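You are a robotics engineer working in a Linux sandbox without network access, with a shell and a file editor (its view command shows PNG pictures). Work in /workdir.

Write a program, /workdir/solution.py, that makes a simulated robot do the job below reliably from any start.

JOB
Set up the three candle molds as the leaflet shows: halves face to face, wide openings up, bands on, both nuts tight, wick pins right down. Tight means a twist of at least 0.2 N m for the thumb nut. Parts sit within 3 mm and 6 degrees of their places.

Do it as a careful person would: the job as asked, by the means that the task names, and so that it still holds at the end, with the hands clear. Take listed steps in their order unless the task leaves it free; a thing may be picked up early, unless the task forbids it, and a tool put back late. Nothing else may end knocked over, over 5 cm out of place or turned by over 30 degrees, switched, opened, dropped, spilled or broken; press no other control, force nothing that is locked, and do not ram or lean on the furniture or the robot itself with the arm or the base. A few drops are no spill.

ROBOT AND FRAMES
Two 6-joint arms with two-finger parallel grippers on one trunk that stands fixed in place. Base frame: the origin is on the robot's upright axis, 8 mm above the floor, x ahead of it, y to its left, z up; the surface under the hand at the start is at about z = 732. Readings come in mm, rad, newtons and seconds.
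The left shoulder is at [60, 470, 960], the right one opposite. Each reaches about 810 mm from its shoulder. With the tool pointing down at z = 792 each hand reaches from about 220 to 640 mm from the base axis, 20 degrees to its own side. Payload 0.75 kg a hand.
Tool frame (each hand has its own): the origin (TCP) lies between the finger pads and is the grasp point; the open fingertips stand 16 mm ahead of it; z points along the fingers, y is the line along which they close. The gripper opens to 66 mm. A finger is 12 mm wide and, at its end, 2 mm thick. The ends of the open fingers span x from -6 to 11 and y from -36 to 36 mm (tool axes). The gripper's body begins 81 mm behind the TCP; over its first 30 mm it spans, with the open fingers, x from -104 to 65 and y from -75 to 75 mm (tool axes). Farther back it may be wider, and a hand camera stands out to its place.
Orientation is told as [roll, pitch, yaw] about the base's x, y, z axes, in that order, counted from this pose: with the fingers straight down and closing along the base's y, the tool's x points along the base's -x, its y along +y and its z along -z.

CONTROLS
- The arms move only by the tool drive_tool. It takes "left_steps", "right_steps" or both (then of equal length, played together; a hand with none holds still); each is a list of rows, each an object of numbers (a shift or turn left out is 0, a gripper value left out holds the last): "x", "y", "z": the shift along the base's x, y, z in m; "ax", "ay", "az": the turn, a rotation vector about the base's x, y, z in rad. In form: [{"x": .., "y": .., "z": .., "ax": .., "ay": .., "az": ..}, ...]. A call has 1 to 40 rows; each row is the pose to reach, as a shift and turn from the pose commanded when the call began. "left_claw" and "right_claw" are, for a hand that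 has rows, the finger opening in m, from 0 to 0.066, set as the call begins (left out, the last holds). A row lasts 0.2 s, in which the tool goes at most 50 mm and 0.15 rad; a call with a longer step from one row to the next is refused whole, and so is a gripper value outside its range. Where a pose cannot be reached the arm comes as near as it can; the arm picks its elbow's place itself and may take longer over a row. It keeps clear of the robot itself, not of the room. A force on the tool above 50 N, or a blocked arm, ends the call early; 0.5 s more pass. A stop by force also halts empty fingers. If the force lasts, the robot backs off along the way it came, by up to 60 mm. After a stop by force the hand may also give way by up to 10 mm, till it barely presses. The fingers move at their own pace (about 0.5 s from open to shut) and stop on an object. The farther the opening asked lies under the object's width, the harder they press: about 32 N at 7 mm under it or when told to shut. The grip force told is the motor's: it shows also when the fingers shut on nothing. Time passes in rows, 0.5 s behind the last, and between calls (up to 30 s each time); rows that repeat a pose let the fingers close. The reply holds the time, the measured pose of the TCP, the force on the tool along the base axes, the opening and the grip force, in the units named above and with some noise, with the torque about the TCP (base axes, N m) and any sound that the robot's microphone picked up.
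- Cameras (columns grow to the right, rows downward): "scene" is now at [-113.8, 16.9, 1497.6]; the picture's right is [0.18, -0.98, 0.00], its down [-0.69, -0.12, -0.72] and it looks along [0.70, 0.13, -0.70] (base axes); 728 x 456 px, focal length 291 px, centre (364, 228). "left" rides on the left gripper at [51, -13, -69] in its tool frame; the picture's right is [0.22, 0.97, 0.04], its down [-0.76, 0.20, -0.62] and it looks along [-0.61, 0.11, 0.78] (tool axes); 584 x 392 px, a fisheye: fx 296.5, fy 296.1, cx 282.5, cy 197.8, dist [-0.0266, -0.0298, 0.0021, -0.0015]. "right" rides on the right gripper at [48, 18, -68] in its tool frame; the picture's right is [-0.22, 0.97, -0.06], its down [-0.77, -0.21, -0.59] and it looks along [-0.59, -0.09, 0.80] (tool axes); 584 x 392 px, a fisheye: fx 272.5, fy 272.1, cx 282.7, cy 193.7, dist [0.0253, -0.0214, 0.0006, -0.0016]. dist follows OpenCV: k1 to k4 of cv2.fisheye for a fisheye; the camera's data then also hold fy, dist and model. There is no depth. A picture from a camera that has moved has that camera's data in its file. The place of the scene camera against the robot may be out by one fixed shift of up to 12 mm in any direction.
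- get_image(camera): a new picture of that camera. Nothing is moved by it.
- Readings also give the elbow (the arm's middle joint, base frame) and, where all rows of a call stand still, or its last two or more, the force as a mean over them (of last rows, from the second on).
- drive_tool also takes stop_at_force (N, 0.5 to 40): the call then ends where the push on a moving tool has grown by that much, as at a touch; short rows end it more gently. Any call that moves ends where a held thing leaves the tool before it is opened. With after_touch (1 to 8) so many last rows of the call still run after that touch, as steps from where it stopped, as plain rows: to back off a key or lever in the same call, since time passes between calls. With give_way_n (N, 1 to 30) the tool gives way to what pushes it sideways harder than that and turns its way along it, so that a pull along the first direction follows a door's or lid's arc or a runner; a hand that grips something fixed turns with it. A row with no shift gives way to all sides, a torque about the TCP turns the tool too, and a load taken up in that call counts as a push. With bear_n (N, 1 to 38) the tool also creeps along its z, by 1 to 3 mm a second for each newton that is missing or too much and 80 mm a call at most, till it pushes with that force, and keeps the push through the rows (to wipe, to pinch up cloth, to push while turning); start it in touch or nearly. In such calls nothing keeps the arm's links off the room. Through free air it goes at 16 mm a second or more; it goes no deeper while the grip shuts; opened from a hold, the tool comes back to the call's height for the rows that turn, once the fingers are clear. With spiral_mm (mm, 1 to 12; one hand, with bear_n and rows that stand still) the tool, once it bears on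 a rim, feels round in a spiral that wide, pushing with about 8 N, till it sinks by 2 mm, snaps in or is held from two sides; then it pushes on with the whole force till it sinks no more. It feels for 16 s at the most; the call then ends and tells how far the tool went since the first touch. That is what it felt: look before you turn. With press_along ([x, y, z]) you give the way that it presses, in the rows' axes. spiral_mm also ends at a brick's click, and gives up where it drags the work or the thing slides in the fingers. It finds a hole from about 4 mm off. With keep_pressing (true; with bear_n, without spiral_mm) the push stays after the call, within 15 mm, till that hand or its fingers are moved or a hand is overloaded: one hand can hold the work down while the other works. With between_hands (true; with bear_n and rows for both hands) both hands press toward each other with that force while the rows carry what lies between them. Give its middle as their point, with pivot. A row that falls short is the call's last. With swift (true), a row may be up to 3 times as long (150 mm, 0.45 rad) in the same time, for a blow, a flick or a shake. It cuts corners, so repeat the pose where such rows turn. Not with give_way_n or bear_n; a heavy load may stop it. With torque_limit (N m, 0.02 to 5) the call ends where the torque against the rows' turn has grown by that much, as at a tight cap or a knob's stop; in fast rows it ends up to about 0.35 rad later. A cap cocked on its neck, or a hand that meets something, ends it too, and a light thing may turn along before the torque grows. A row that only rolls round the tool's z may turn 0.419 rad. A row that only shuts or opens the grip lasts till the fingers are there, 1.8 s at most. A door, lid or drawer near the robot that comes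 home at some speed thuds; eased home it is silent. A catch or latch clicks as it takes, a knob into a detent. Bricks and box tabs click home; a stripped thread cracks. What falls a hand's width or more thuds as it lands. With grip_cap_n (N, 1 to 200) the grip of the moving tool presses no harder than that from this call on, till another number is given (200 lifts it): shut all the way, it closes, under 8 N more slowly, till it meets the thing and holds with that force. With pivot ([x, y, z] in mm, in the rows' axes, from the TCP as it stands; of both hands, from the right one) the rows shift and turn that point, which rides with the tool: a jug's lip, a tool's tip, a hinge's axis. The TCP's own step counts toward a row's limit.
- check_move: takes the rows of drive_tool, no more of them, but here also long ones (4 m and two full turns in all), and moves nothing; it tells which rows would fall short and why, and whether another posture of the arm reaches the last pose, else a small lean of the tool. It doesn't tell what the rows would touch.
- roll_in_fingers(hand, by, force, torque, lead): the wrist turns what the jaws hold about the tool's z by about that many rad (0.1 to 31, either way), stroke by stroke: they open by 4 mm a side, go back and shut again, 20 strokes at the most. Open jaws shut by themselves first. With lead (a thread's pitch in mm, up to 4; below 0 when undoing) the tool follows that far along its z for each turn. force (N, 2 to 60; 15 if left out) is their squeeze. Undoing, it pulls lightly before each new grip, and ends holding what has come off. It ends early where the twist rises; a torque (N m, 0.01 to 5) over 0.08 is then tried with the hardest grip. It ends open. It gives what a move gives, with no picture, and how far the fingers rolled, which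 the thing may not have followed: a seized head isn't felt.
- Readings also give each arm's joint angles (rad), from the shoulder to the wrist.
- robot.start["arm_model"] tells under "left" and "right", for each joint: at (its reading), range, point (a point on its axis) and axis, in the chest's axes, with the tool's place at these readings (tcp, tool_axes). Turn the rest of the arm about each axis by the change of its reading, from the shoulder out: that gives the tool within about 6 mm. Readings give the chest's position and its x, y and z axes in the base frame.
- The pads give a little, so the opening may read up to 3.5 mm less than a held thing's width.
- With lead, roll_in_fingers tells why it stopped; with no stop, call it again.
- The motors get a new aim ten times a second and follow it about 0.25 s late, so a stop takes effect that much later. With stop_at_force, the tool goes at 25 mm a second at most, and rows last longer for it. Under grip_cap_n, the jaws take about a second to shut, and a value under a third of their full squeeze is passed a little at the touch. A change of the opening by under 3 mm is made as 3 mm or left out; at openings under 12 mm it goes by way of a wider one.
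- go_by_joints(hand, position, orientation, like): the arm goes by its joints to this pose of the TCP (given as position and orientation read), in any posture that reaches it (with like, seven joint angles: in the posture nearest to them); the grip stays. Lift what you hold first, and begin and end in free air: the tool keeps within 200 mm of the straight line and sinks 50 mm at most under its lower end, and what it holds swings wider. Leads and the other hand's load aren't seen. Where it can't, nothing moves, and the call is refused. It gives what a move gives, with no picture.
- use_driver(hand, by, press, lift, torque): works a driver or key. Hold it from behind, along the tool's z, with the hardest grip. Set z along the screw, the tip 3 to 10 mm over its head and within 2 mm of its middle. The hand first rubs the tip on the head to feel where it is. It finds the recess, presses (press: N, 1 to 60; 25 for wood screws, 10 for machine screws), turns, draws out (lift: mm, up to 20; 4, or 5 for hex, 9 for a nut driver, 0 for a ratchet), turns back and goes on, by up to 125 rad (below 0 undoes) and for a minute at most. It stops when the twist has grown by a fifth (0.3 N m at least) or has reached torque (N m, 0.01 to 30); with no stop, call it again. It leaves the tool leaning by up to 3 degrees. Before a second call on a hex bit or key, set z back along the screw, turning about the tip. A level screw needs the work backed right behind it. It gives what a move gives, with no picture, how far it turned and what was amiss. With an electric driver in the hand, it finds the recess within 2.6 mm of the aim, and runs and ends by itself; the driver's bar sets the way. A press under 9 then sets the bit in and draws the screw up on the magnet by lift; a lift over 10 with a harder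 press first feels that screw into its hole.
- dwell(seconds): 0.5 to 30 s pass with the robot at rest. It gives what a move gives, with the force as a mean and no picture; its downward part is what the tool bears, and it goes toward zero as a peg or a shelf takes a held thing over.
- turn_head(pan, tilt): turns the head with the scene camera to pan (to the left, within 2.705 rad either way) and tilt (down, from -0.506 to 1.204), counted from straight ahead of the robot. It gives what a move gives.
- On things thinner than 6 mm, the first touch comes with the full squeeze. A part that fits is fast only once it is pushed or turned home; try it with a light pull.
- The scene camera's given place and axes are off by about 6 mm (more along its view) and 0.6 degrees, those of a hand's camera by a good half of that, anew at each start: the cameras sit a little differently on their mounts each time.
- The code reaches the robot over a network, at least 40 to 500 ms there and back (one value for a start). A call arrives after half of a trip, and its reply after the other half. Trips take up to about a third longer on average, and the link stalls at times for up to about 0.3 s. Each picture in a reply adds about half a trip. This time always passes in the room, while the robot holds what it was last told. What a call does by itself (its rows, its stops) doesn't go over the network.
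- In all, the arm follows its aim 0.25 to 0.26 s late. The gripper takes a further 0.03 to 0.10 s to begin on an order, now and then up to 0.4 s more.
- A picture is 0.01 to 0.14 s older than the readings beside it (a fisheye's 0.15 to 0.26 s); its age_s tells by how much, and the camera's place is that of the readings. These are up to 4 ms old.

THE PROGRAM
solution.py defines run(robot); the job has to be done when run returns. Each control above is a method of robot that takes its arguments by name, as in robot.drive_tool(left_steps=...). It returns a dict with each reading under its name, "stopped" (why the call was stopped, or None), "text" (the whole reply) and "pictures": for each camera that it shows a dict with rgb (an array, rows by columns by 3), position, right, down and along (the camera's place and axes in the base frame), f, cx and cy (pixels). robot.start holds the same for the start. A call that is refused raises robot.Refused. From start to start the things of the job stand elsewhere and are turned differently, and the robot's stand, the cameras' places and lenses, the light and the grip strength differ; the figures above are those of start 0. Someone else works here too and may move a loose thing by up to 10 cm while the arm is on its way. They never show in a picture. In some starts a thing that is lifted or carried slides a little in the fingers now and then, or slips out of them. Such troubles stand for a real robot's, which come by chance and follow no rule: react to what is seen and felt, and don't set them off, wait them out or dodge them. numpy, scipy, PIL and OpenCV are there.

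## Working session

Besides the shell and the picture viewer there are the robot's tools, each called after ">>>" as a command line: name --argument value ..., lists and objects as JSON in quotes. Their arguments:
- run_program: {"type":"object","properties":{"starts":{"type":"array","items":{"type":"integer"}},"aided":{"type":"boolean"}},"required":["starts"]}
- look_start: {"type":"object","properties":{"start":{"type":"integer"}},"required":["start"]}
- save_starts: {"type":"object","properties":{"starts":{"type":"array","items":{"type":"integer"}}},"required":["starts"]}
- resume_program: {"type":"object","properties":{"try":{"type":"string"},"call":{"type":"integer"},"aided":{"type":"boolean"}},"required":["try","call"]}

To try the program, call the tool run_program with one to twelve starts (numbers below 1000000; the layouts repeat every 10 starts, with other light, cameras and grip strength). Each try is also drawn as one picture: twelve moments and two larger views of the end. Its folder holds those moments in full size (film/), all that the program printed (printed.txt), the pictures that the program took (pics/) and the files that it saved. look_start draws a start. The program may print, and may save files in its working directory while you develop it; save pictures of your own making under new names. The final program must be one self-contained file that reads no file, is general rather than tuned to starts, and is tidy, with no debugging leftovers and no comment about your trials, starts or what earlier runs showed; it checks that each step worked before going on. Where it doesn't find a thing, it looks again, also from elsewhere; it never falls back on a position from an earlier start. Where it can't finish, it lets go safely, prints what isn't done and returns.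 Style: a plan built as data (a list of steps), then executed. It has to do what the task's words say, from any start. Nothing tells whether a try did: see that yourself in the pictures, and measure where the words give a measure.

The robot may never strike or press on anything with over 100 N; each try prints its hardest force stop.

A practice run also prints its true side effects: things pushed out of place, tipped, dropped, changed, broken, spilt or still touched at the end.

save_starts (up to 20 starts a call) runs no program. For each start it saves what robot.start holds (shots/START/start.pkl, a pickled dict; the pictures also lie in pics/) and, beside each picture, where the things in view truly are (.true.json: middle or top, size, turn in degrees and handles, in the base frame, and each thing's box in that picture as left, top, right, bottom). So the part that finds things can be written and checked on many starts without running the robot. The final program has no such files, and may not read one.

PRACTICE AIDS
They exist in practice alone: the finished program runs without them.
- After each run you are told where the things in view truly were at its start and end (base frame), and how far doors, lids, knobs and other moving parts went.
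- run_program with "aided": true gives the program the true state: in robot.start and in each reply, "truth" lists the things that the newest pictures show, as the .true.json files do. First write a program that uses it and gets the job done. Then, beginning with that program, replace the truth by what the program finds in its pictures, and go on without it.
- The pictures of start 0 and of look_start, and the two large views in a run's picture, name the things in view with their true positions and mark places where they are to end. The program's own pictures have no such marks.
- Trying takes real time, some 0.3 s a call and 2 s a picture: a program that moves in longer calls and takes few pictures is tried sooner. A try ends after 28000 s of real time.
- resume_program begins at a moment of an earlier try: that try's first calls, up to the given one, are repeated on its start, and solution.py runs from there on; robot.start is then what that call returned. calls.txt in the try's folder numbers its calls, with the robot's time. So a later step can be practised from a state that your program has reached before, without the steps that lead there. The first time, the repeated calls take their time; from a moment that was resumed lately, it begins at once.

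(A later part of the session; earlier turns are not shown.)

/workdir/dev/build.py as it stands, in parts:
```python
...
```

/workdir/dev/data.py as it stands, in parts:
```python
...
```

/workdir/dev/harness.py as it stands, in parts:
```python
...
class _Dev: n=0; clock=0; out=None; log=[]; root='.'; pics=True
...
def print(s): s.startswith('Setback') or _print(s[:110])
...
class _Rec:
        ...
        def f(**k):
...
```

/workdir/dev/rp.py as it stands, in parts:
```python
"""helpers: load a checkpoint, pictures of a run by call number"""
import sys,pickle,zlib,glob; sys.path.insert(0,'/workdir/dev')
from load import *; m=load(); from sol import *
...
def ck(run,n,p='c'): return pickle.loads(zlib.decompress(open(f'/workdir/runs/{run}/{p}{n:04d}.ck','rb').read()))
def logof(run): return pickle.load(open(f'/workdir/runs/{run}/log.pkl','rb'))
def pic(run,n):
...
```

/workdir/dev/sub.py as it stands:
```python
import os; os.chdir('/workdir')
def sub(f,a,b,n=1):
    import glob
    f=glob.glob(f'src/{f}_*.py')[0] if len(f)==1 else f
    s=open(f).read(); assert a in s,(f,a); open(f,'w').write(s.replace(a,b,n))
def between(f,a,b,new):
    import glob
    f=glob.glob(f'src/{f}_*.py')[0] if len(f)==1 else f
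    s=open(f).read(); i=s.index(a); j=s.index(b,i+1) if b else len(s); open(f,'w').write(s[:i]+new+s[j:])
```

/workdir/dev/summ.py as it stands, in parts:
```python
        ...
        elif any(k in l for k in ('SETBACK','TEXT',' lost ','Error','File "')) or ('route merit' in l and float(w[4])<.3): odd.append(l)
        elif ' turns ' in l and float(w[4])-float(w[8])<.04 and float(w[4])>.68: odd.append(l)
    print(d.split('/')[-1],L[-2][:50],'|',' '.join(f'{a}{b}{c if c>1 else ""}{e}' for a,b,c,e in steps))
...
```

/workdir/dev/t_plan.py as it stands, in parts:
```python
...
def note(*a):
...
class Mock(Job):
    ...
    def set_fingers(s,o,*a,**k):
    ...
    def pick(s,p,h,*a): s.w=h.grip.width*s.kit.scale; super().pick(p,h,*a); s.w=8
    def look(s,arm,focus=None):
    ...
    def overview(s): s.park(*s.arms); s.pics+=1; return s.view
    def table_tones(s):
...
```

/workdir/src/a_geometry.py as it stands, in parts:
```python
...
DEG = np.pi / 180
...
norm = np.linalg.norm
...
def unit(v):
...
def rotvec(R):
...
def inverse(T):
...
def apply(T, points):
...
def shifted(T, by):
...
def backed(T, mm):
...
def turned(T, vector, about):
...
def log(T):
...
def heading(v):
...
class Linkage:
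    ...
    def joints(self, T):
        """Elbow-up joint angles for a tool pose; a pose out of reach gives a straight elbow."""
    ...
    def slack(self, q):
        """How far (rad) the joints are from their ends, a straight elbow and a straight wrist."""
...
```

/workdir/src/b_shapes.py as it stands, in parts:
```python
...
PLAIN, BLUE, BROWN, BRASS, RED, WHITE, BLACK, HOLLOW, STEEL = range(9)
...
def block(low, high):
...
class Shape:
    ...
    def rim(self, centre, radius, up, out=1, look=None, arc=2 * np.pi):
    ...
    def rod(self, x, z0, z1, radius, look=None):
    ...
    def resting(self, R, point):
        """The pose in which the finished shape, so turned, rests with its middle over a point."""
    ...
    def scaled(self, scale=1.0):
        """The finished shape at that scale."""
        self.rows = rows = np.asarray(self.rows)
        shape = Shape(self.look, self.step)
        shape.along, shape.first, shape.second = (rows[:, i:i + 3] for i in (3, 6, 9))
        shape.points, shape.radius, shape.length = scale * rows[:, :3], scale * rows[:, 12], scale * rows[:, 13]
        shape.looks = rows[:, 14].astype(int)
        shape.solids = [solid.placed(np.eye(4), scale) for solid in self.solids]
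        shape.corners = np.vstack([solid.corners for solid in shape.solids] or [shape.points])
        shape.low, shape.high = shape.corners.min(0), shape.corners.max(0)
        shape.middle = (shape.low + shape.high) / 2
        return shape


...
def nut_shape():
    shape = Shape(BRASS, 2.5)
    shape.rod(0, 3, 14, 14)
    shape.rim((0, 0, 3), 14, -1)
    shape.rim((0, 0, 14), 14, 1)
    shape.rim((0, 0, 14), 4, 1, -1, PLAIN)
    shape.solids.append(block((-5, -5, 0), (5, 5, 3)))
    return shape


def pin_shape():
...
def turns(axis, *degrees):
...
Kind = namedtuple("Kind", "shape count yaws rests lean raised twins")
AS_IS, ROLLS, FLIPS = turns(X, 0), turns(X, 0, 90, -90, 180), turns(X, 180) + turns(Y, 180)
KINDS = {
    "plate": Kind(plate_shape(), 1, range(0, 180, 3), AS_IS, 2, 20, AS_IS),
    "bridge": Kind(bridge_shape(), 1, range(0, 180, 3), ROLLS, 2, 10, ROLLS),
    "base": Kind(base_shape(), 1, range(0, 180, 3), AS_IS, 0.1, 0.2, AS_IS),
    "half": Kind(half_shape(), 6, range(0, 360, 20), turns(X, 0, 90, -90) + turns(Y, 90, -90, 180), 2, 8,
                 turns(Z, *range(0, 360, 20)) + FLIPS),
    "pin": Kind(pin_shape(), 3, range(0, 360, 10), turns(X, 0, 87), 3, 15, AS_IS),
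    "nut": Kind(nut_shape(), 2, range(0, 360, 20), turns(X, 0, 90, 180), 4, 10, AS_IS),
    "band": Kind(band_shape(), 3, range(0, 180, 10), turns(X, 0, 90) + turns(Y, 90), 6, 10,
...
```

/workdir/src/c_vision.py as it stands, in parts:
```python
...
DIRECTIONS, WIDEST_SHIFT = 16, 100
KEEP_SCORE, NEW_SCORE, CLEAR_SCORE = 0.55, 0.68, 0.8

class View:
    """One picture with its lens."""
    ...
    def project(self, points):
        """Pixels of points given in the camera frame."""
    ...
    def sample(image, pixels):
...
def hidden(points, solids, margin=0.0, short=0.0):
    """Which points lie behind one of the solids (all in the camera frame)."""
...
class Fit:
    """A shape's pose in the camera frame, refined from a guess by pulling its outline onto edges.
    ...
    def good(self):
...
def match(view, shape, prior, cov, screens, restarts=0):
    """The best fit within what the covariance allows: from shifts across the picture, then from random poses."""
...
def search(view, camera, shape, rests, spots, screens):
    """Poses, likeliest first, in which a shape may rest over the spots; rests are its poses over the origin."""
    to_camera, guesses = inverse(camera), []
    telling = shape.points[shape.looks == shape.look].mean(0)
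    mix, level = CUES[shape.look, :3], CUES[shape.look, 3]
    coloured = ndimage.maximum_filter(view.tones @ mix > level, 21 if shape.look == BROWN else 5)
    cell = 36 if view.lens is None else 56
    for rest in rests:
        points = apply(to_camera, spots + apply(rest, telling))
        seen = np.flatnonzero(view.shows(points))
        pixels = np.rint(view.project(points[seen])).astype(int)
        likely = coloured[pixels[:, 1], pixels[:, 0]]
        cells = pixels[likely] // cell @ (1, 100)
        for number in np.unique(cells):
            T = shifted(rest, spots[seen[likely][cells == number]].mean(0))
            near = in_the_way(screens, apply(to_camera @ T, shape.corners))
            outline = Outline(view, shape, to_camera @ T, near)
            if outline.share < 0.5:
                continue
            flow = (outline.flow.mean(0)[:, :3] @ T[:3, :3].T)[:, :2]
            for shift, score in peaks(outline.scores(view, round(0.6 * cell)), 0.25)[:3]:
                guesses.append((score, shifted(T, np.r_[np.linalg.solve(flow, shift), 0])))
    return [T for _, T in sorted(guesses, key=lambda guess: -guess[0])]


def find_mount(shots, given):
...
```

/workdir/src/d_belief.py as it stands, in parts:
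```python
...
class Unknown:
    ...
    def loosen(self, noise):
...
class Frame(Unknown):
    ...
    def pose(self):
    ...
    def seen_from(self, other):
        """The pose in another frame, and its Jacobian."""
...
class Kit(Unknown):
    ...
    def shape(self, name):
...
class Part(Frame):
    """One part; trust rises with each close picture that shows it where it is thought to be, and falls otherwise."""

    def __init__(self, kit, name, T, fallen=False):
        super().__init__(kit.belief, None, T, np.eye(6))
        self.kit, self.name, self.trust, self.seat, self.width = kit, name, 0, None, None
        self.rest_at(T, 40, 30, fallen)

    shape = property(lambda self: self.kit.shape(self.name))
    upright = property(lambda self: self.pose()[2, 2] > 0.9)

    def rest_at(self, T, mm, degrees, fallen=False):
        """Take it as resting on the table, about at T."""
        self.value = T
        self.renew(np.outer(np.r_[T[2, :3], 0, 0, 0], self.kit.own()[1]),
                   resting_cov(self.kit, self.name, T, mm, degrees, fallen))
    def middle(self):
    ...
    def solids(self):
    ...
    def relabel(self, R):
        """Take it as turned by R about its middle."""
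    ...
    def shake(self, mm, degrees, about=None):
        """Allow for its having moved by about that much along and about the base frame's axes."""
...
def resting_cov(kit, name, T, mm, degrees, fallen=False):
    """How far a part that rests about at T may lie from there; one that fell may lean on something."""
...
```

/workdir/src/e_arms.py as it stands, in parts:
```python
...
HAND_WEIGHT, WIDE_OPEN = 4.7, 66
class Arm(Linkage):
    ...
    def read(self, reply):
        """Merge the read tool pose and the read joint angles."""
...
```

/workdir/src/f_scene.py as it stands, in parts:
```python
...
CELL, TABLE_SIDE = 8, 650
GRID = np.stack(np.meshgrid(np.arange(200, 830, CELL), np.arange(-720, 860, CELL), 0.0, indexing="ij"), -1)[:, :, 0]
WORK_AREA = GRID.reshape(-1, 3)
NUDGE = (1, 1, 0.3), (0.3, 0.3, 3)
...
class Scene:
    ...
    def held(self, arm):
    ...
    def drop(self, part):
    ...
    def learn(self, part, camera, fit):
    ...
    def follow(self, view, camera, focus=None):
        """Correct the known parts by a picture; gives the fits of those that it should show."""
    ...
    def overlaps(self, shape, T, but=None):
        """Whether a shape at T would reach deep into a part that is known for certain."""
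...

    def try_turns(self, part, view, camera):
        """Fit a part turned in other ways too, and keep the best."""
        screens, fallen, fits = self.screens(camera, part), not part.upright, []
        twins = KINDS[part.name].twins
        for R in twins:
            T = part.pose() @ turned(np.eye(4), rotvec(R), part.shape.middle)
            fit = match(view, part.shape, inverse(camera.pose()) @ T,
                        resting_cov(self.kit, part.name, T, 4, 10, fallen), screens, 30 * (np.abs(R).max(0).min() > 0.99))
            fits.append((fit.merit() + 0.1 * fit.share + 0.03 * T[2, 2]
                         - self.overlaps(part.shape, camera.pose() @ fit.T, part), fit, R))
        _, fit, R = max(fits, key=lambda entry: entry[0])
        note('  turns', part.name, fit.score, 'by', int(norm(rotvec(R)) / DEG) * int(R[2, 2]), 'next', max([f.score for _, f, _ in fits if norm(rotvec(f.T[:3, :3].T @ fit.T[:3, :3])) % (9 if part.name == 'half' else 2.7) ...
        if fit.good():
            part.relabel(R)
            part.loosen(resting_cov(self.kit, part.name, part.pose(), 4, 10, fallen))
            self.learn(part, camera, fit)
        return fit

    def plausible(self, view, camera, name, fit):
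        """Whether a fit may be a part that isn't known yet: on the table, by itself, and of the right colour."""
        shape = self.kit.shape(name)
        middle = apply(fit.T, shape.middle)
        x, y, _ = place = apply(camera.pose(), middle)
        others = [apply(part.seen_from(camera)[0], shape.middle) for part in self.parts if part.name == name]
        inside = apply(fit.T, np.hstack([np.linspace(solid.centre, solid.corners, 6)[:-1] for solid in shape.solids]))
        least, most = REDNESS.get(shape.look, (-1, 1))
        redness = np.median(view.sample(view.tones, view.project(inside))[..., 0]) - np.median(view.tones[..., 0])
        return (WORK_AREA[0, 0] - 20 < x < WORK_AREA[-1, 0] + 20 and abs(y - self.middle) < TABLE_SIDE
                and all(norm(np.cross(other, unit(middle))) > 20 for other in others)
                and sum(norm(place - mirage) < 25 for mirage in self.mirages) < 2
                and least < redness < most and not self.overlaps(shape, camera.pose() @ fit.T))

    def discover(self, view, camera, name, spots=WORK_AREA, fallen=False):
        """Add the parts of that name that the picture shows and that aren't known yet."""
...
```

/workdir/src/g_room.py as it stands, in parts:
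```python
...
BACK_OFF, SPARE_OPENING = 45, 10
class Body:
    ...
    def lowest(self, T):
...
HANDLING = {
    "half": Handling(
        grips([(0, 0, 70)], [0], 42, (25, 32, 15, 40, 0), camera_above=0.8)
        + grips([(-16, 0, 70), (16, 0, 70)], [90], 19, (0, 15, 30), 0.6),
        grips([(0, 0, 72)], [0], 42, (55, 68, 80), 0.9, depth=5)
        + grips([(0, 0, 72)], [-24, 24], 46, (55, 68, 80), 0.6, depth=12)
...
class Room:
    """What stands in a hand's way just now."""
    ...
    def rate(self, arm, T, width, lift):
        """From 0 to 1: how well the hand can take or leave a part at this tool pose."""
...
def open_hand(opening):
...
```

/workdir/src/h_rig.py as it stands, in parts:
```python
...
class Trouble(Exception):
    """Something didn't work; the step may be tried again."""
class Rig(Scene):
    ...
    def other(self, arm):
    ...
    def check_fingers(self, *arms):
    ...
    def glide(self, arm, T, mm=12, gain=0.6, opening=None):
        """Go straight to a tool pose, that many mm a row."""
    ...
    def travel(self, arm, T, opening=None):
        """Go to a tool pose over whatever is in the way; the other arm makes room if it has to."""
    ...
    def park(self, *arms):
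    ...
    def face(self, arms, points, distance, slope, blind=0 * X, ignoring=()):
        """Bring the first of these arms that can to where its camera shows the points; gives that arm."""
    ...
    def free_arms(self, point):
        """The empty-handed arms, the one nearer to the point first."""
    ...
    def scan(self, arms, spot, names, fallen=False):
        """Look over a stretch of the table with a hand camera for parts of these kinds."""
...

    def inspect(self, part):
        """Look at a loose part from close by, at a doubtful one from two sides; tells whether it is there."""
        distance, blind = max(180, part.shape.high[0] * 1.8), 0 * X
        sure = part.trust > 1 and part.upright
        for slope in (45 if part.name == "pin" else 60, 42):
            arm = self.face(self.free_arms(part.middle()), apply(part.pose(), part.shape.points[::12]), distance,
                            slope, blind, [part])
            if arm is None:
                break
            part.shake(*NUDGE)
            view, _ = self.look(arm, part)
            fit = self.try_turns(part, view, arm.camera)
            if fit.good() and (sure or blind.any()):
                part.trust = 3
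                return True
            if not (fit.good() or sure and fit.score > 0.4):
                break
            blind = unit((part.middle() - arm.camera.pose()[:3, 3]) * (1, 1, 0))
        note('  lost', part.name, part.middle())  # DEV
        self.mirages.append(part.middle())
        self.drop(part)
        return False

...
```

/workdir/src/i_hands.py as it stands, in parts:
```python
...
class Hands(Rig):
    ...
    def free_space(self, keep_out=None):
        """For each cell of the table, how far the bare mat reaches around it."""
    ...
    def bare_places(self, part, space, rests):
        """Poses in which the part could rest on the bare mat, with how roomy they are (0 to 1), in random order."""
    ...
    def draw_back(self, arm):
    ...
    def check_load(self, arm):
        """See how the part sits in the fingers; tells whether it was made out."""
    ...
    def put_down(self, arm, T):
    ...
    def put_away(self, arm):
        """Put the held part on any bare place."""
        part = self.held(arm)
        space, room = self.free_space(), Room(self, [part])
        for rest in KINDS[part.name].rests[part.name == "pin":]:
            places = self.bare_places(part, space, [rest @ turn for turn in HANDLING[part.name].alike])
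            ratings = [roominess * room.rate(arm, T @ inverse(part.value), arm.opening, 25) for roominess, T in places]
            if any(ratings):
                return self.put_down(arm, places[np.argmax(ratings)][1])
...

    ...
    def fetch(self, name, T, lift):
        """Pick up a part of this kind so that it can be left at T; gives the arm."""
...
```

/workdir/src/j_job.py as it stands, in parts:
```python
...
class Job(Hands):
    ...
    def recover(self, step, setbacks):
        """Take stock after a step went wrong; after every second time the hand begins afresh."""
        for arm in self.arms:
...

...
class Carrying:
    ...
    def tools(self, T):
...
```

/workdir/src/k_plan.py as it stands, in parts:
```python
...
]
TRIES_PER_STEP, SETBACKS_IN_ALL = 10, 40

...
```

```bash
cd /workdir && python3 - <<'E'
import sys; sys.path.insert(0,'/workdir/dev')
from sub import sub,between
sub('c','''                guesses.append((score, shifted(T, np.r_[np.linalg.solve(flow, shift), 0])))
    return [T for _, T in sorted(guesses, key=lambda guess: -guess[0])]''','''                guesses.append((score, shifted(T, np.r_[np.linalg.solve(flow, shift), 0])))
    poses = [T for _, T in sorted(guesses, key=lambda guess: -guess[0])]
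    marks = np.reshape([apply(to_camera @ T, telling) for T in poses], (-1, 3))
    return list(itertools.compress(poses, ~hidden(marks, screens, 1.0)))''')
sub('b','''Kind(pin_shape(), 3, range(0, 360, 10),''','''Kind(pin_shape(), 3, range(0, 360, 3),''')
# nut collar and its flipped twin
sub('b','''    shape.solids.append(block((-5, -5, 0), (5, 5, 3)))
''','''    shape.rod(0, 0, 3, 8, PLAIN)
    shape.rim((0, 0, 0), 8, -1, 1, PLAIN)
    shape.rim((0, 0, 0), 4, -1, -1, PLAIN)
''')
sub('b','''turns(X, 0, 90, 180), 4, 10, AS_IS),''','''turns(X, 0, 90, 180), 4, 10, turns(X, 0, 180)),''')
between('f','''    def try_turns(''','''    def plausible(''','''    def try_turns(self, part, view, camera):
        """Fit a part turned in other ways too, and keep the best; how far it was ahead in earlier pictures counts."""
        def alike(T0, T1):
            return norm(log(inverse(T0) @ T1)[3:]) < 0.7

        screens, fallen, options = self.screens(camera, part), not part.upright, []
        for R in KINDS[part.name].twins:
            T = part.pose() @ turned(np.eye(4), rotvec(R), part.shape.middle)
            fit = match(view, part.shape, inverse(camera.pose()) @ T, resting_cov(self.kit, part.name, T, 4, 10, fallen),
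                        screens, 30 * (np.abs(R).max(0).min() > 0.99))
            T = camera.pose() @ fit.T
            options.append((fit.merit() + 0.1 * fit.share + part.lead * alike(T, part.pose())
                            + (0.005 if part.fallen else 0.03) * T[2, 2] - self.overlaps(part.shape, T, part), fit, R))
        merit, fit, R = max(options, key=lambda option: option[0])
        lead = merit - max((other[0] for other in options if not alike(other[1].T, fit.T)), default=0)
        note('  turns', part.name, fit.score, 'by', int(norm(rotvec(R)) / DEG) * int(R[2, 2] + 1e-3 * np.sign(R[2, 2])), 'lead', lead, 'up', (camera.pose() @ fit.T)[2, 2])  # DEV
        if fit.good():
            part.lead = min(lead, CLEAR_LEAD)
            part.relabel(R)
            part.loosen(resting_cov(self.kit, part.name, part.pose(), 4, 10, fallen))
            self.learn(part, camera, fit)
        return fit

''')
sub('c','''KEEP_SCORE, NEW_SCORE, CLEAR_SCORE = 0.55, 0.68, 0.8''','''KEEP_SCORE, NEW_SCORE, CLEAR_SCORE, CLEAR_LEAD = 0.55, 0.68, 0.8, 0.05''')
sub('d','''    """One part; trust rises with each close picture that shows it where it is thought to be, and falls otherwise."""
''','''    """One part; trust rises with each close picture that shows it where it is thought to be, and falls otherwise.

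    lead is by how much the way it is thought to be turned has fitted better than any other.
    """

    trust, lead, fallen, seat, width = 0, 0.0, False, None, None
''')
sub('d','''        self.kit, self.name, self.trust, self.seat, self.width = kit, name, 0, None, None
''','''        self.kit, self.name, self.fallen = kit, name, fallen
''')
sub('dev/summ.py',"float(w[4])-float(w[8])<.04 and","float(w[8])<.04 and w[3]!='band' and")
E
cat > dev/t_turns.py <<'E'
import sys,time; sys.path.insert(0,'dev')
from rp import *
out=[]
m.note=lambda *a:out.append(f'{a[1][:2]}{a[2]*100:.0f}/{a[6]*100:.0f}'+(f'({a[4]})' if a[4] else '')+(f'u{a[8]:.0f}' if a[8]<.9 else '')) if a[0]=='  turns' else 0
for run in sys.argv[1:]:
    L=logof(run); out.clear()
    for l in open(f'runs/{run}/trace.txt'):
        if '  turns ' in l and 'pin' not in l and 'plate' not in l:
            n=int(l.split()[0]); j=ck(run,n,'l'); j.mirages=[]; v=View(pic(run,n))
            if run=='024_start27' and n>380 or run=='024_start28' and n>430: break
            arm=j.arms[[x for x in L if x[3]==n][0][1]['camera']=='right']
            j.follow(v,arm.camera,j.focus); j.try_turns(j.focus,v,arm.camera)
    print(run,*out)
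E
(python3 dev/t_turns.py 024_start21 024_start27 024_start28 025_start10 > /tmp/o1 & python3 dev/t_turns.py 024_start23 025_start12 025_start17 > /tmp/o2; wait); cat /tmp/o1 /tmp/o2
cat > dev/t_lost.py <<'E'
import sys,time,re; sys.path.insert(0,'dev')
from rp import *
out=[]
m.note=lambda *a:out.append(f'{a[2].round().astype(int).tolist()}{a[3]:.2f}u{a[5][2]:.1f}'.replace(' ','')) if a[0]=='  found' else 0
for run in sys.argv[2:]:
    L=logof(run); T=open(f'runs/{run}/trace.txt').read().split('\n')
    for i,l in enumerate(T):
        if 'DROP' in l and l.split()[3] in sys.argv[1]:
            name=l.split()[3]; n=int([x for x in T[i:] if ' look ' in x][0].split()[0]); j=ck(run,n,'l'); v=View(pic(run,n)); out.clear()
            arm=j.arms[[x for x in L if x[3]==n][0][1]['camera']=='right']; j.follow(v,arm.camera); t=time.time(); j.discover(v,arm.camera,name,fallen=True)
            print(run[-2:],n,name,f'{time.time()-t:.0f}s',*out)
E
python3 dev/t_lost.py pin,nut,bridge 025_start10 025_start12 025_start17
```

```text
024_start21 nu93/30 ha95/6 ha92/10 ha95/21 ha97/18 ha86/14 ha96/19 ba92/20 ba93/15 ba90/27 ba88/17 br90/24 nu93/30 nu98/33 nu95/33
024_start27 ha95/10 nu96/31 ha94/21 ha87/10 ha96/24 ha94/16 ha88/4(180) ha95/7 ba91/21 ba80/6
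024_start28 ha96/12 ha94/7 ha98/9 ha98/10 ha98/18 ha94/8 ha97/10 ha94/9 ba96/19 ba82/28 ba87/18 br92/12
025_start10 br83/14 br95/5u-1 br98/9u-1 br98/6u-1 br85/3(-180) br98/7(-180)u-1 nu98/33 nu100/35 nu100/36 nu100/33 ba93/20 ba97/19 ba93/20 ha94/6 ha98/6 ha86/15
024_start23 br99/17 ha100/7 ha94/22 ha97/9 ha97/15 ha84/9 ha96/8 ha95/17 ha96/7 ha95/18 ha93/7 ba84/17 ba80/17 ba69/9 ba18/6(90) ba68/5(90) ba77/11 ba83/12 ba89/14 br96/20 nu97/34 nu93/33 nu91/33 nu92/32 nu90/33 nu92/36 nu95/35 nu89/32 nu91/33 nu92/36 nu90/32 nu89/33 nu91/36 nu93/34 nu91/34
025_start12 br95/11 br85/4 br93/7(-180)u-1 br95/11u0 br96/16u-0 nu97/28 nu99/35 nu99/36 nu93/31 nu99/36 ba89/21 ba87/15 ba96/16 ha92/22 ha96/6 ha99/21
025_start17 br76/18 br93/10u-0 br96/11u-0 br91/29u0 br98/11u0 nu96/34 nu100/35 nu100/35 ba92/15 ba90/15 ba97/19 ba88/17 ha100/19 ha92/12 ha95/19
10 39 bridge 19s [358,66,745]0.92u-1.0
10 69 bridge 18s [414,-163,745]0.98u-1.0
10 137 nut 1s [237,-406,734]1.00u1.0 [530,-147,754]0.78u0.4
10 153 nut 1s [333,-274,738]0.98u1.0 [653,274,747]0.71u1.0
10 290 pin 1s [828,41,741]0.74u0.0 [825,97,744]0.74u-0.0
10 307 pin 2s [487,-241,747]0.71u0.0
12 41 bridge 18s [366,-71,738]0.88u1.0
12 71 bridge 16s [348,171,749]0.96u0.0
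12 140 nut 1s
12 155 nut 1s [451,-337,748]0.97u1.0 [502,-589,754]0.90u-0.0
12 300 pin 2s [410,62,743]0.89u-0.2 [414,50,733]0.76u0.1 [470,-1,750]0.71u-0.2
12 319 pin 2s [755,-180,750]0.71u0.1
17 41 bridge 15s [550,179,759]0.76u0.1
17 71 bridge 17s [289,-174,777]0.94u0.1
17 132 nut 1s [340,-273,752]0.97u1.0
17 149 nut 1s [445,-319,750]0.92u1.0
17 300 pin 2s [478,-97,755]0.92u0.0
17 319 pin 2s [220,-115,754]0.92u0.0
```

```bash
cd /workdir && cat > /tmp/t.py <<'E'
import sys; sys.path.insert(0,'dev')
from rp import *
m.note=lambda *a:0
F=[]; old=Fit.__init__
def init(s,*A,**k): old(s,*A,**k); F.append((s,A[2]))
Fit.__init__=init
G=[]; so=m.search
def se(*a): G[:]=so(*a); return G
m.search=se
for run,n,name,mid,yaw in (('025_start10',307,'pin',(238,-242),76),('025_start10',290,'pin',(438,-232),57),('025_start12',319,'pin',(293,-242),None),('025_start17',41,'bridge',(325,89),80)):
    j=ck(run,n,'l'); v=View(pic(run,n)); a=j.arms[[x for x in logof(run) if x[3]==n][0][1]['camera']=='right']; j.follow(v,a.camera); F.clear()
    j.discover(v,a.camera,name,fallen=True); C=a.camera.pose(); sh=j.kit.shape(name); ax=2 if name=='pin' else 0
    print(run,n,len(G),[(i,int(heading(T[:3,ax])/DEG)) for i,T in enumerate(G) if norm(apply(T,sh.middle)[:2]-mid)<25][:10])
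    print('  ',[(round(f.score,2),round(f.surprise),round(f.share,2)) for f,p in F if norm(apply(C@p,sh.middle)[:2]-mid)<25][:8])
    print('  ',Counter(tuple(((apply(C@p,sh.middle)[:2]/100).round()*100).astype(int).tolist()) for f,p in F))
E
python3 /tmp/t.py
```

```text
025_start10 307 3123 [(115, 78), (138, 74), (158, 72), (199, 81), (221, 81), (336, 83), (400, 87), (430, 69), (471, 90), (491, 65)]
   []
   Counter({(500, -200): 20, (400, -200): 12, (900, -200): 10, (800, -300): 7, (900, -300): 6, (500, -100): 5})
025_start10 290 1775 [(81, 53), (99, 56), (143, 51), (161, 60), (206, 63), (228, 47), (277, 65), (310, 69), (331, 45), (380, 72)]
   []
   Counter({(800, 0): 21, (500, -100): 11, (800, -100): 9, (900, -200): 7, (500, -200): 5, (800, 100): 4, (900, -100): 3})
025_start12 319 2856 [(127, 12), (130, 8), (133, 3), (151, 6), (162, 0), (171, 15), (177, -3), (184, -6), (187, -9), (229, -12)]
   []
   Counter({(800, -200): 33, (800, -300): 14, (900, -300): 7, (700, -200): 2, (700, -300): 2, (500, 0): 2})
025_start17 41 7253 [(197, 78), (220, 78), (250, 78), (855, 69), (883, 87), (1028, 72), (1071, 72), (1239, 72), (1257, 90), (1267, 90)]
   []
   Counter({(600, 300): 21, (600, 200): 18, (500, 200): 7, (400, 200): 6, (400, 300): 2, (600, 400): 2, (500, 300): 2, (400, 100): 1, (300, 100): 1})
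```

```bash
cd /workdir && python3 - <<'E'
import sys; sys.path.insert(0,'/workdir/dev')
from sub import sub,between
between('c','''    poses = [T for _, T in sorted(guesses''','''\n\ndef find_mount''','''    return [T for _, T in sorted(guesses, key=lambda guess: -guess[0])]
''')
sub('f','''if len(tried) < 60 and sum(norm(middle - other) < 25 for other in tried) < 6 + 10 * fallen:
                tried.append(middle)''','''if len(tried) < (600 if fallen else 60) and (norm(tried - middle, axis=1) < 25).sum() < 6 + 10 * fallen:
                tried = np.vstack([tried, middle])''')
sub('f','''fits, tried = [], []''','''fits, tried = [], np.zeros((0, 3))''')
sub('b','''range(0, 360, 3), turns(X, 0, 87)''','''range(0, 360, 5), turns(X, 0, 87)''')
E
(python3 dev/t_lost.py pin,nut,bridge,half,band 025_start10 025_start12 >/tmp/o1 & python3 dev/t_lost.py pin,nut,bridge,half,band 025_start17 > /tmp/o2; wait); cat /tmp/o1 /tmp/o2; grep "turns bridge\|DROP bridge" runs/025_start1[02]/trace.txt | cut -c14-70
```

```text
10 39 bridge 21s [358,66,745]0.92u-1.0
10 69 bridge 22s [414,-163,745]0.98u-1.0
10 137 nut 1s [237,-406,734]1.00u1.0 [530,-147,754]0.78u0.4
10 153 nut 1s [333,-274,738]0.98u1.0 [684,640,749]0.75u1.0
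10 190 band 5s [321,-186,740]0.81u1.0
10 205 band 5s [337,-116,739]0.86u1.0
10 239 half 3s [420,258,741]1.00u0.1 [437,275,741]0.72u-0.0
10 254 half 4s [412,338,776]0.88u1.0
10 290 pin 3s [438,-233,739]0.90u0.0 [831,54,740]0.75u-0.1 [826,-1,739]0.74u-0.0
10 307 pin 4s [237,-239,735]0.88u0.2 [731,-54,745]0.87u0.0 [486,-246,751]0.70u0.0
12 41 bridge 21s [366,-71,738]0.88u1.0
12 71 bridge 20s [348,171,749]0.96u0.0
12 140 nut 1s
12 155 nut 2s [451,-337,748]0.97u1.0 [502,-589,754]0.90u-0.0
12 193 band 6s [416,-161,751]0.86u1.0
12 209 band 4s [317,-161,744]0.90u1.0
12 248 half 5s [322,362,750]0.95u0.0
12 263 half 5s [416,229,784]0.97u1.0
12 300 pin 3s [771,-152,751]0.97u0.1 [411,60,742]0.85u-0.1
12 319 pin 4s [293,-242,746]0.98u0.0 [782,-235,752]0.69u0.1 [756,-177,750]0.70u0.0
17 41 bridge 17s [325,89,757]0.98u0.0
17 71 bridge 21s [289,-174,777]0.94u0.1
17 132 nut 1s [340,-273,752]0.97u1.0
17 149 nut 1s [445,-319,750]0.92u1.0
17 184 band 5s [500,-48,761]0.86u1.0
17 212 band 5s [375,-258,754]0.92u1.0 [579,-223,760]0.83u1.0
17 247 half 5s [381,253,757]0.93u0.1
17 265 half 5s [430,215,785]0.89u0.2
17 300 pin 4s [478,-97,755]0.91u0.0 [811,107,761]0.75u0.1 [599,-61,760]0.69u0.0
17 319 pin 4s [222,-112,744]0.94u0.2 [462,-134,763]0.89u0.0 [795,38,760]0.87u0.1
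t10/trace.txt:28 88s   turns bridge 0.83 by 0 next 0.68
t10/trace.txt:36 109s DROP bridge [328.1 67.4 900.0]
t10/trace.txt:44 155s   turns bridge 0.95 by 0 next 0.77
t10/trace.txt:46 161s   turns bridge 0.98 by 0 next 0.87
t10/trace.txt:66 212s DROP bridge [381.6 -144.0 918.1]
t10/trace.txt:73 248s   turns bridge 0.98 by 0 next 0.89
t10/trace.txt:75 253s   turns bridge 0.87 by -180 next 0.
t10/trace.txt:86 294s   turns bridge 0.99 by -180 next 0.
t12/trace.txt:28 94s   turns bridge 0.95 by 0 next 0.83
t12/trace.txt:38 121s DROP bridge [328.5 -70.1 920.2]
t12/trace.txt:46 160s   turns bridge 0.85 by 0 next 0.74
t12/trace.txt:48 166s   turns bridge 0.93 by -180 next 0.
t12/trace.txt:68 225s DROP bridge [372.0 171.5 929.5]
t12/trace.txt:75 260s   turns bridge 0.95 by 0 next 0.87
t12/trace.txt:77 265s   turns bridge 0.96 by 0 next 0.80
```

```bash
cd /workdir && python3 - <<'E'
import sys; sys.path.insert(0,'/workdir/dev')
from sub import sub,between
sub('b','''        shape.middle = (shape.low + shape.high) / 2
''','''        shape.middle, shape.mark = (shape.low + shape.high) / 2, shape.points[shape.looks == self.look].mean(0)
''')
sub('b','''        """The finished shape at that scale."""''','''        """The finished shape at that scale; its mark is the middle of what has its own look."""''')
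sub('c','''    telling = shape.points[shape.looks == shape.look].mean(0)
''','')
sub('c','apply(rest, telling)','apply(rest, shape.mark)')
sub('f','''        middle = apply(fit.T, shape.middle)
        x, y, _ = place = apply(camera.pose(), middle)
        others = [apply(part.seen_from(camera)[0], shape.middle) for''','''        ray = unit(apply(fit.T, shape.mark))
        x, y, _ = place = apply(camera.pose() @ fit.T, shape.middle)
        others = [apply(part.seen_from(camera)[0], shape.mark) for''')
sub('f','np.cross(other, unit(middle))','np.cross(other, ray)')
between('h','''    def inspect(self''','''        note('  lost\'''','''    def inspect(self, part):
        """Look at a loose part from close by, at a doubtful one from more sides; tells whether it is there."""
        long = KINDS[part.name].count == 1
        sure, blind = part.trust > 1 and part.upright, part.pose()[:3, 0] * long
        for views, slope in enumerate((45 if part.name == "pin" else 60, 42, 30), 1):
            arm = self.face(self.free_arms(part.middle()), apply(part.pose(), part.shape.points[::12]),
                            270 if long else 180, slope, blind, [part])
            if arm is None:
                break
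            part.shake(*NUDGE)
            view, _ = self.look(arm, part)
            fit = self.try_turns(part, view, arm.camera)
            if fit.good() and (views == 3 or (sure or views == 2) and part.lead == CLEAR_LEAD):
                part.trust = 3
                return True
            if not (fit.good() or sure and fit.score > 0.4):
                break
            if not long:
                blind = unit((part.middle() - arm.camera.pose()[:3, 3]) * (1, 1, 0))
''')
between('h','''    def table_tones(self''','''    def scan(''','''    def table_tones(self):
        """How each cell of the table differs in tone from the bare mat; with a part in hand, as last seen."""
        if not any(map(self.held, self.arms)):
            view = self.overview()
            tones = view.sample(view.tones, view.project(apply(inverse(self.head.pose()), GRID + self.kit.table * Z)))
            mat = (np.abs(GRID[..., 1] - self.middle) < TABLE_SIDE - 100) & (GRID[..., 0] > 224)
            self.tones = np.where(mat[..., None], tones - np.median(tones[mat & (GRID[..., 0] < 600)], axis=0), -1)
        return self.tones

''')
sub('h','''self.robot, self.head, self.base = robot, None, None''','''self.robot, self.head, self.base, self.tones = robot, None, None, None''')
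between('i','''    def put_away(self''','''    def fetch(''','''    def put_away(self, arm):
        """Put the held part on any bare place."""
        part = self.held(arm)
        space, room = self.free_space(), Room(self, [part])
        for rest in KINDS[part.name].rests[part.name == "pin":]:
            places = self.bare_places(part, space, [rest @ turn for turn in HANDLING[part.name].alike])
            ratings = [roominess * room.rate(arm, T @ inverse(part.value), arm.opening, 25)
                       / (600 + norm(T[:3, 3] - part.middle())) for roominess, T in places]
            if any(ratings):
                return self.put_down(arm, places[np.argmax(ratings)][1])
        return self.put_anyhow(arm)

    def put_anyhow(self, arm):
        """Lower the held part, as it hangs, onto the barest spot nearby."""
        part = self.held(arm)
        merits = self.free_space() - 0.2 * norm((GRID - part.middle())[..., :2], axis=-1)
        T = part.shape.resting(part.pose()[:3, :3], WORK_AREA[merits.argmax()] + self.kit.table * Z) @ inverse(part.value)
        self.travel(arm, shifted(T, max(0, self.kit.table + 3 - open_hand(WIDE_OPEN).lowest(T)) * Z))
        self.draw_back(arm)
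        self.drop(part)

''')
sub('i','''        self.pick(part, second._replace(turn=np.eye(3)))
''','''        self.pick(part, second._replace(turn=np.eye(3)))
        self.park(first.arm)
''')
sub('i','''        if giver:
            self.draw_back(giver)
''','''        if giver:
            self.draw_back(giver, 2.5 * BACK_OFF)
''')
sub('i','''    def draw_back(self, arm):
        self.set_fingers({arm: arm.opening + SPARE_OPENING})
        self.glide(arm, backed(arm.pose(), BACK_OFF), 8)''','''    def draw_back(self, arm, mm=BACK_OFF):
        self.set_fingers({arm: arm.opening + SPARE_OPENING})
        self.glide(arm, backed(arm.pose(), mm), 8)''')
sub('i','''            slack = min(first.arm.slack(giving), second.arm.slack(taking))
''','''            slack = min(first.arm.slack(giving), second.arm.slack(taking),
                        first.arm.slack(first.arm.joints(backed(tools[0], 2.5 * BACK_OFF))))
''')
sub('i','''chance.normal((360, 0, self.kit.table + 200), 40)''','''chance.normal((390, 0, self.kit.table + 220), 35)''')
sub('j','''            elif not self.check_load(arm) or setbacks % 2 == 0:''','''            elif not self.check_load(arm) or setbacks % (4 if self.held(arm).name == "pin" else 2) == 0:''')
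sub('j','''"""Take stock after a step went wrong; after every second time the hand begins afresh."""''','''"""Take stock after a step went wrong; where it keeps going wrong, the hand begins afresh."""''')
sub('k','TRIES_PER_STEP, SETBACKS_IN_ALL = 10, 40','TRIES_PER_STEP, SETBACKS_IN_ALL = 12, 50')
E
cat > dev/x_slip.py <<'E'
# forced drops in the real plan: each listed step loses its part once, somewhere on the way to the seat
def _main(robot,job): pass
_DROPS=[{3,10,13,21},{7,8,12,22},{5,11,15,23},{4,9,15,21}]
_rng=np.random.default_rng(); _fell=set(); _move=Rig.move
def _slipping(job,paths,*a,**k):
    arm,path=next(iter(paths.items())); part=job.held(arm)
    if part and _sys._getframe(2).f_code.co_name=='enter' and _sys._getframe(1).f_code.co_name=='travel' and job.at not in _fell:
        if not hasattr(_Dev,'drops'): _Dev.drops=_DROPS[_rng.integers(4)]; note('DROPS',sorted(_Dev.drops))
        if job.at in _Dev.drops:
            _fell.add(job.at); _move(job,{arm:path[:1+_rng.integers(len(path))]}); note('DROP',part.name,part.middle())
            job.set_fingers({arm:66},5); job.set_fingers({arm:0},5); job.check_fingers(arm)
            raise Trouble('still held')
    return _move(job,paths,*a,**k)
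Rig.move=_slipping
E
(ROLL=90 python3 dev/t_plan.py 1 2 | cut -c1-200 > /tmp/o1 &  python3 dev/t_plan.py 9 | cut -c1-200 > /tmp/o2; wait); cat /tmp/o1 /tmp/o2; python3 dev/t_lost.py pin 025_start12; python3 dev/build.py main=dev/x_slip.py
```

```text
1 17 cpu 10 sim 206 pics 23   L1.00+R1.00
2 17 cpu 15 sim 349 pics 42  L1.00+L1.00+R1.00 R1.00+L1.00
9 17 cpu 108 sim 1432 pics 177  L.95+R1.00 L.93 L.95 L.60 L.31+L.67 L.60+L.71 L.09+L.67 R.60 R1.00 R.38 L.79 L1.00 R.84+L1.00 R1.00 R.50!! R.57 R.57
12 300 pin 4s [771,-152,751]0.97u0.1 [411,60,742]0.85u-0.1
12 319 pin 4s [293,-242,746]0.98u0.0 [782,-235,752]0.69u0.1 [756,-177,750]0.70u0.0
2615 lines 129841 bytes
```

>>> run_program --starts '[14,16,19,25]' --aided true

```text
start 14: the program ran to its end; ended at 2174 s after 739 calls; force stops 0; side effects: none; picture: runs/026_start14/film.png
truly, at the start (base frame, mm): mold base middle [533.0, 200.0, 810.0], turned -84.0 degrees; mold half middle [330.0, 487.0, 781.0], turned -77.0 degrees; mold half middle [635.0, 492.0, 781.0], turned -51.0 degrees; mold half middle [432.0, 429.0, 789.0], turned -100.0 degrees; mold half middle [308.0, 334.0, 781.0], turned -77.0 degrees; mold half middle [663.0, 615.0, 781.0], turned -116.0 degrees; mold half middle [591.0, 268.0, 781.0], turned 100.0 degrees; mold band middle [556.0, -18.0, 751.0], turned -133.0 degrees; wick pin middle [607.0, -23.0, 813.0], turned -86.0 degrees; mold band middle [532.0, -82.0, 751.0], turned 164.0 degrees; wick pin middle [611.0, -83.0, 813.0], turned -86.0 degrees; mold band middle [612.0, -276.0, 743.0], turned 31.0 degrees; wick pin middle [615.0, -143.0, 813.0], turned -86.0 degrees; pouring plate middle [417.0, 182.0, 761.0], turned -105.0 degrees; pin bridge middle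 [296.0, 60.0, 749.0], turned -71.0 degrees; thumb nut middle [409.0, -32.0, 743.0], turned -7.0 degrees
truly, at the end (base frame, mm): mold base middle [265.0, 14.0, 810.0], turned -90.0 degrees; mold half middle [254.0, 13.0, 789.0], turned 90.0 degrees; mold half middle [255.0, -71.0, 789.0], turned 90.0 degrees; mold half middle [253.0, 98.0, 789.0], turned 90.0 degrees; mold half middle [277.0, -70.0, 789.0], turned -90.0 degrees; mold half middle [276.0, 14.0, 789.0], turned -90.0 degrees; mold half middle [276.0, 98.0, 789.0], turned -90.0 degrees; mold band middle [266.0, -71.0, 817.0], turned -90.0 degrees; wick pin middle [607.0, -23.0, 813.0], turned -86.0 degrees; mold band middle [264.0, 99.0, 817.0], turned -90.0 degrees; wick pin middle [611.0, -83.0, 813.0], turned -86.0 degrees; mold band middle [266.0, 14.0, 817.0], turned 90.0 degrees; wick pin middle [615.0, -143.0, 813.0], turned -86.0 degrees; pouring plate middle [264.0, 13.0, 838.0], turned -90.0 degrees; pin bridge middle [386.0, -196.0, 754.0], turned 121.0 degrees; thumb nut middle [409.0, -32.0, 743.0], turned -7.0 degrees
Not done: set the pin bridge on the plate; set the left nut on its stud; run the left nut down; set the right

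start 16: the program ran to its end; ended at 3612 s after 1192 calls; force stops 0; side effects: none; picture: runs/026_start16/film.png
truly, at the start (base frame, mm): mold base middle [579.0, 121.0, 824.0], turned -104.0 degrees; mold half middle [455.0, 452.0, 795.0], turned -137.0 degrees; mold half middle [421.0, 292.0, 795.0], turned -24.0 degrees; mold half middle [519.0, -277.0, 803.0], turned -95.0 degrees; mold half middle [418.0, 542.0, 795.0], turned 173.0 degrees; mold half middle [683.0, 166.0, 795.0], turned 31.0 degrees; mold half middle [762.0, 318.0, 795.0], turned -12.0 degrees; mold band middle [564.0, 494.0, 765.0], turned -76.0 degrees; mold band middle [583.0, 393.0, 765.0], turned -100.0 degrees; wick pin middle [635.0, 426.0, 827.0], turned -83.0 degrees; mold band middle [521.0, -382.0, 757.0], turned -110.0 degrees; wick pin middle [642.0, 366.0, 827.0], turned -83.0 degrees; pouring plate middle [451.0, 104.0, 775.0], turned 106.0 degrees; pin bridge middle [349.0, 27.0, 767.0], turned -98.0 degrees; thumb nut middle [453.0, -172.0, 757.0], turned -177.0 degrees; thumb nut middle [517.0, 337.0, 765.0], turned -20.0 degrees
truly, at the end (base frame, mm): mold base middle [265.0, 12.0, 824.0], turned -90.0 degrees; mold half middle [277.0, 12.0, 803.0], turned -90.0 degrees; mold half middle [276.0, 98.0, 803.0], turned -90.0 degrees; mold half middle [255.0, 12.0, 803.0], turned 90.0 degrees; mold half middle [277.0, -74.0, 803.0], turned -90.0 degrees; mold half middle [254.0, 98.0, 803.0], turned 90.0 degrees; mold half middle [255.0, -74.0, 803.0], turned 90.0 degrees; mold band middle [266.0, 12.0, 831.0], turned -90.0 degrees; wick pin middle [266.0, 97.0, 829.0], turned -164.0 degrees; mold band middle [266.0, -74.0, 831.0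], turned 90.0 degrees; wick pin middle [266.0, 13.0, 829.0], turned 57.0 degrees; mold band middle [266.0, 99.0, 831.0], turned -90.0 degrees; wick pin middle [690.0, 270.0, 755.0], turned -129.0 degrees; pouring plate middle [265.0, 12.0, 852.0], turned 90.0 degrees; pin bridge middle [266.0, 12.0, 869.0], turned 90.0 degrees; thumb nut middle [266.0, -124.0, 890.0], turned -130.0 degrees
Not done: push the right wick pin right down

start 19: the program ran to its end; ended at 1449 s after 482 calls; force stops 0; side effects: none; picture: runs/026_start19/film.png
truly, at the start (base frame, mm): mold base middle [578.0, 53.0, 816.0], turned -91.0 degrees; mold half middle [791.0, 422.0, 788.0], turned -16.0 degrees; mold half middle [365.0, 325.0, 788.0], turned 56.0 degrees; mold half middle [438.0, 277.0, 788.0], turned -133.0 degrees; mold half middle [776.0, 251.0, 788.0], turned -57.0 degrees; mold half middle [669.0, 67.0, 788.0], turned 64.0 degrees; mold half middle [325.0, 171.0, 788.0], turned -139.0 degrees; mold band middle [476.0, -219.0, 758.0], turned -62.0 degrees; wick pin middle [585.0, -227.0, 819.0], turned -81.0 degrees; mold band middle [534.0, -296.0, 758.0], turned -167.0 degrees; wick pin middle [594.0, -286.0, 819.0], turned -81.0 degrees; mold band middle [533.0, -414.0, 756.0], turned 126.0 degrees; wick pin middle [603.0, -345.0, 819.0], turned -81.0 degrees; pouring plate middle [482.0, 22.0, 768.0], turned -86.0 degrees; pin bridge middle [392.0, 42.0, 763.0], turned 98.0 degrees; thumb nut middle [311.0, -101.0, 750.0], turned 0.0 degrees
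truly, at the end (base frame, mm): mold base middle [259.0, 14.0, 816.0], turned -90.0 degrees; mold half middle [271.0, -71.0, 795.0], turned -90.0 degrees; mold half middle [249.0, 13.0, 795.0], turned 90.0 degrees; mold half middle [271.0, 14.0, 795.0], turned -90.0 degrees; mold half middle [776.0, 251.0, 788.0], turned -57.0 degrees; mold half middle [248.0, 98.0, 795.0], turned 91.0 degrees; mold half middle [270.0, 98.0, 795.0], turned -89.0 degrees; mold band middle [476.0, -219.0, 758.0], turned -62.0 degrees; wick pin middle [585.0, -227.0, 819.0], turned -81.0 degrees; mold band middle [534.0, -296.0, 758.0], turned -167.0 degrees; wick pin middle [594.0, -286.0, 819.0], turned -81.0 degrees; mold band middle [533.0, -414.0, 756.0], turned 126.0 degrees; wick pin middle [603.0, -345.0, 819.0], turned -81.0 degrees; pouring plate middle [482.0, 22.0, 768.0], turned -86.0 degrees; pin bridge middle [392.0, 42.0, 763.0], turned 98.0 degrees; thumb nut middle [408.0, -407.0, 750.0], turned 15.0 degrees
Not done: stand the right front half against it; slide the left band on; slide the middle band on; slide the r

start 25: the program ran to its end; ended at 3050 s after 1111 calls; force stops 0; side effects: none; picture: runs/026_start25/film.png
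truly, at the start (base frame, mm): mold base middle [546.0, 66.0, 805.0], turned -93.0 degrees; mold half middle [325.0, 392.0, 778.0], turned -158.0 degrees; mold half middle [449.0, 591.0, 778.0], turned -2.0 degrees; mold half middle [359.0, 243.0, 778.0], turned -175.0 degrees; mold half middle [566.0, 446.0, 785.0], turned -61.0 degrees; mold half middle [639.0, 79.0, 778.0], turned -146.0 degrees; mold half middle [433.0, 278.0, 778.0], turned 176.0 degrees; mold band middle [538.0, -162.0, 749.0], turned 104.0 degrees; wick pin middle [590.0, -187.0, 807.0], turned -94.0 degrees; mold band middle [534.0, -257.0, 749.0], turned 76.0 degrees; wick pin middle [585.0, -243.0, 807.0], turned -94.0 degrees; mold band middle [577.0, -358.0, 747.0], turned 112.0 degrees; wick pin middle [581.0, -299.0, 807.0], turned -94.0 degrees; pouring plate middle [462.0, 55.0, 761.0], turned -91.0 degrees; pin bridge middle [317.0, 20.0, 748.0], turned -85.0 degrees; thumb nut middle [427.0, -181.0, 742.0], turned -109.0 degrees
truly, at the end (base frame, mm): mold base middle [266.0, 17.0, 805.0], turned -88.0 degrees; mold half middle [256.0, 16.0, 785.0], turned 91.0 degrees; mold half middle [279.0, -62.0, 785.0], turned -88.0 degrees; mold half middle [254.0, 97.0, 785.0], turned 91.0 degrees; mold half middle [277.0, 17.0, 785.0], turned -88.0 degrees; mold half middle [259.0, -63.0, 785.0], turned 92.0 degrees; mold half middle [275.0, 97.0, 785.0], turned -89.0 degrees; mold band middle [264.0, 97.0, 811.0], turned -89.0 degrees; wick pin middle [266.0, 18.0, 809.0], turned 32.0 degrees; mold band middle [267.0, 17.0, 811.0], turned -89.0 degrees; mold band middle [269.0, -62.0, 811.0], turned 92.0 degrees; wick pin middle [265.0, 97.0, 809.0], turned 81.0 degrees; pouring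 plate middle [266.0, 17.0, 831.0], turned -89.0 degrees; pin bridge middle [266.0, 17.0, 847.0], turned -88.0 degrees; thumb nut middle [263.0, 144.0, 865.0], turned 114.0 degrees; thumb nut middle [270.0, -109.0, 865.0], turned 117.0 degrees
Not done: push the right wick pin right down
```

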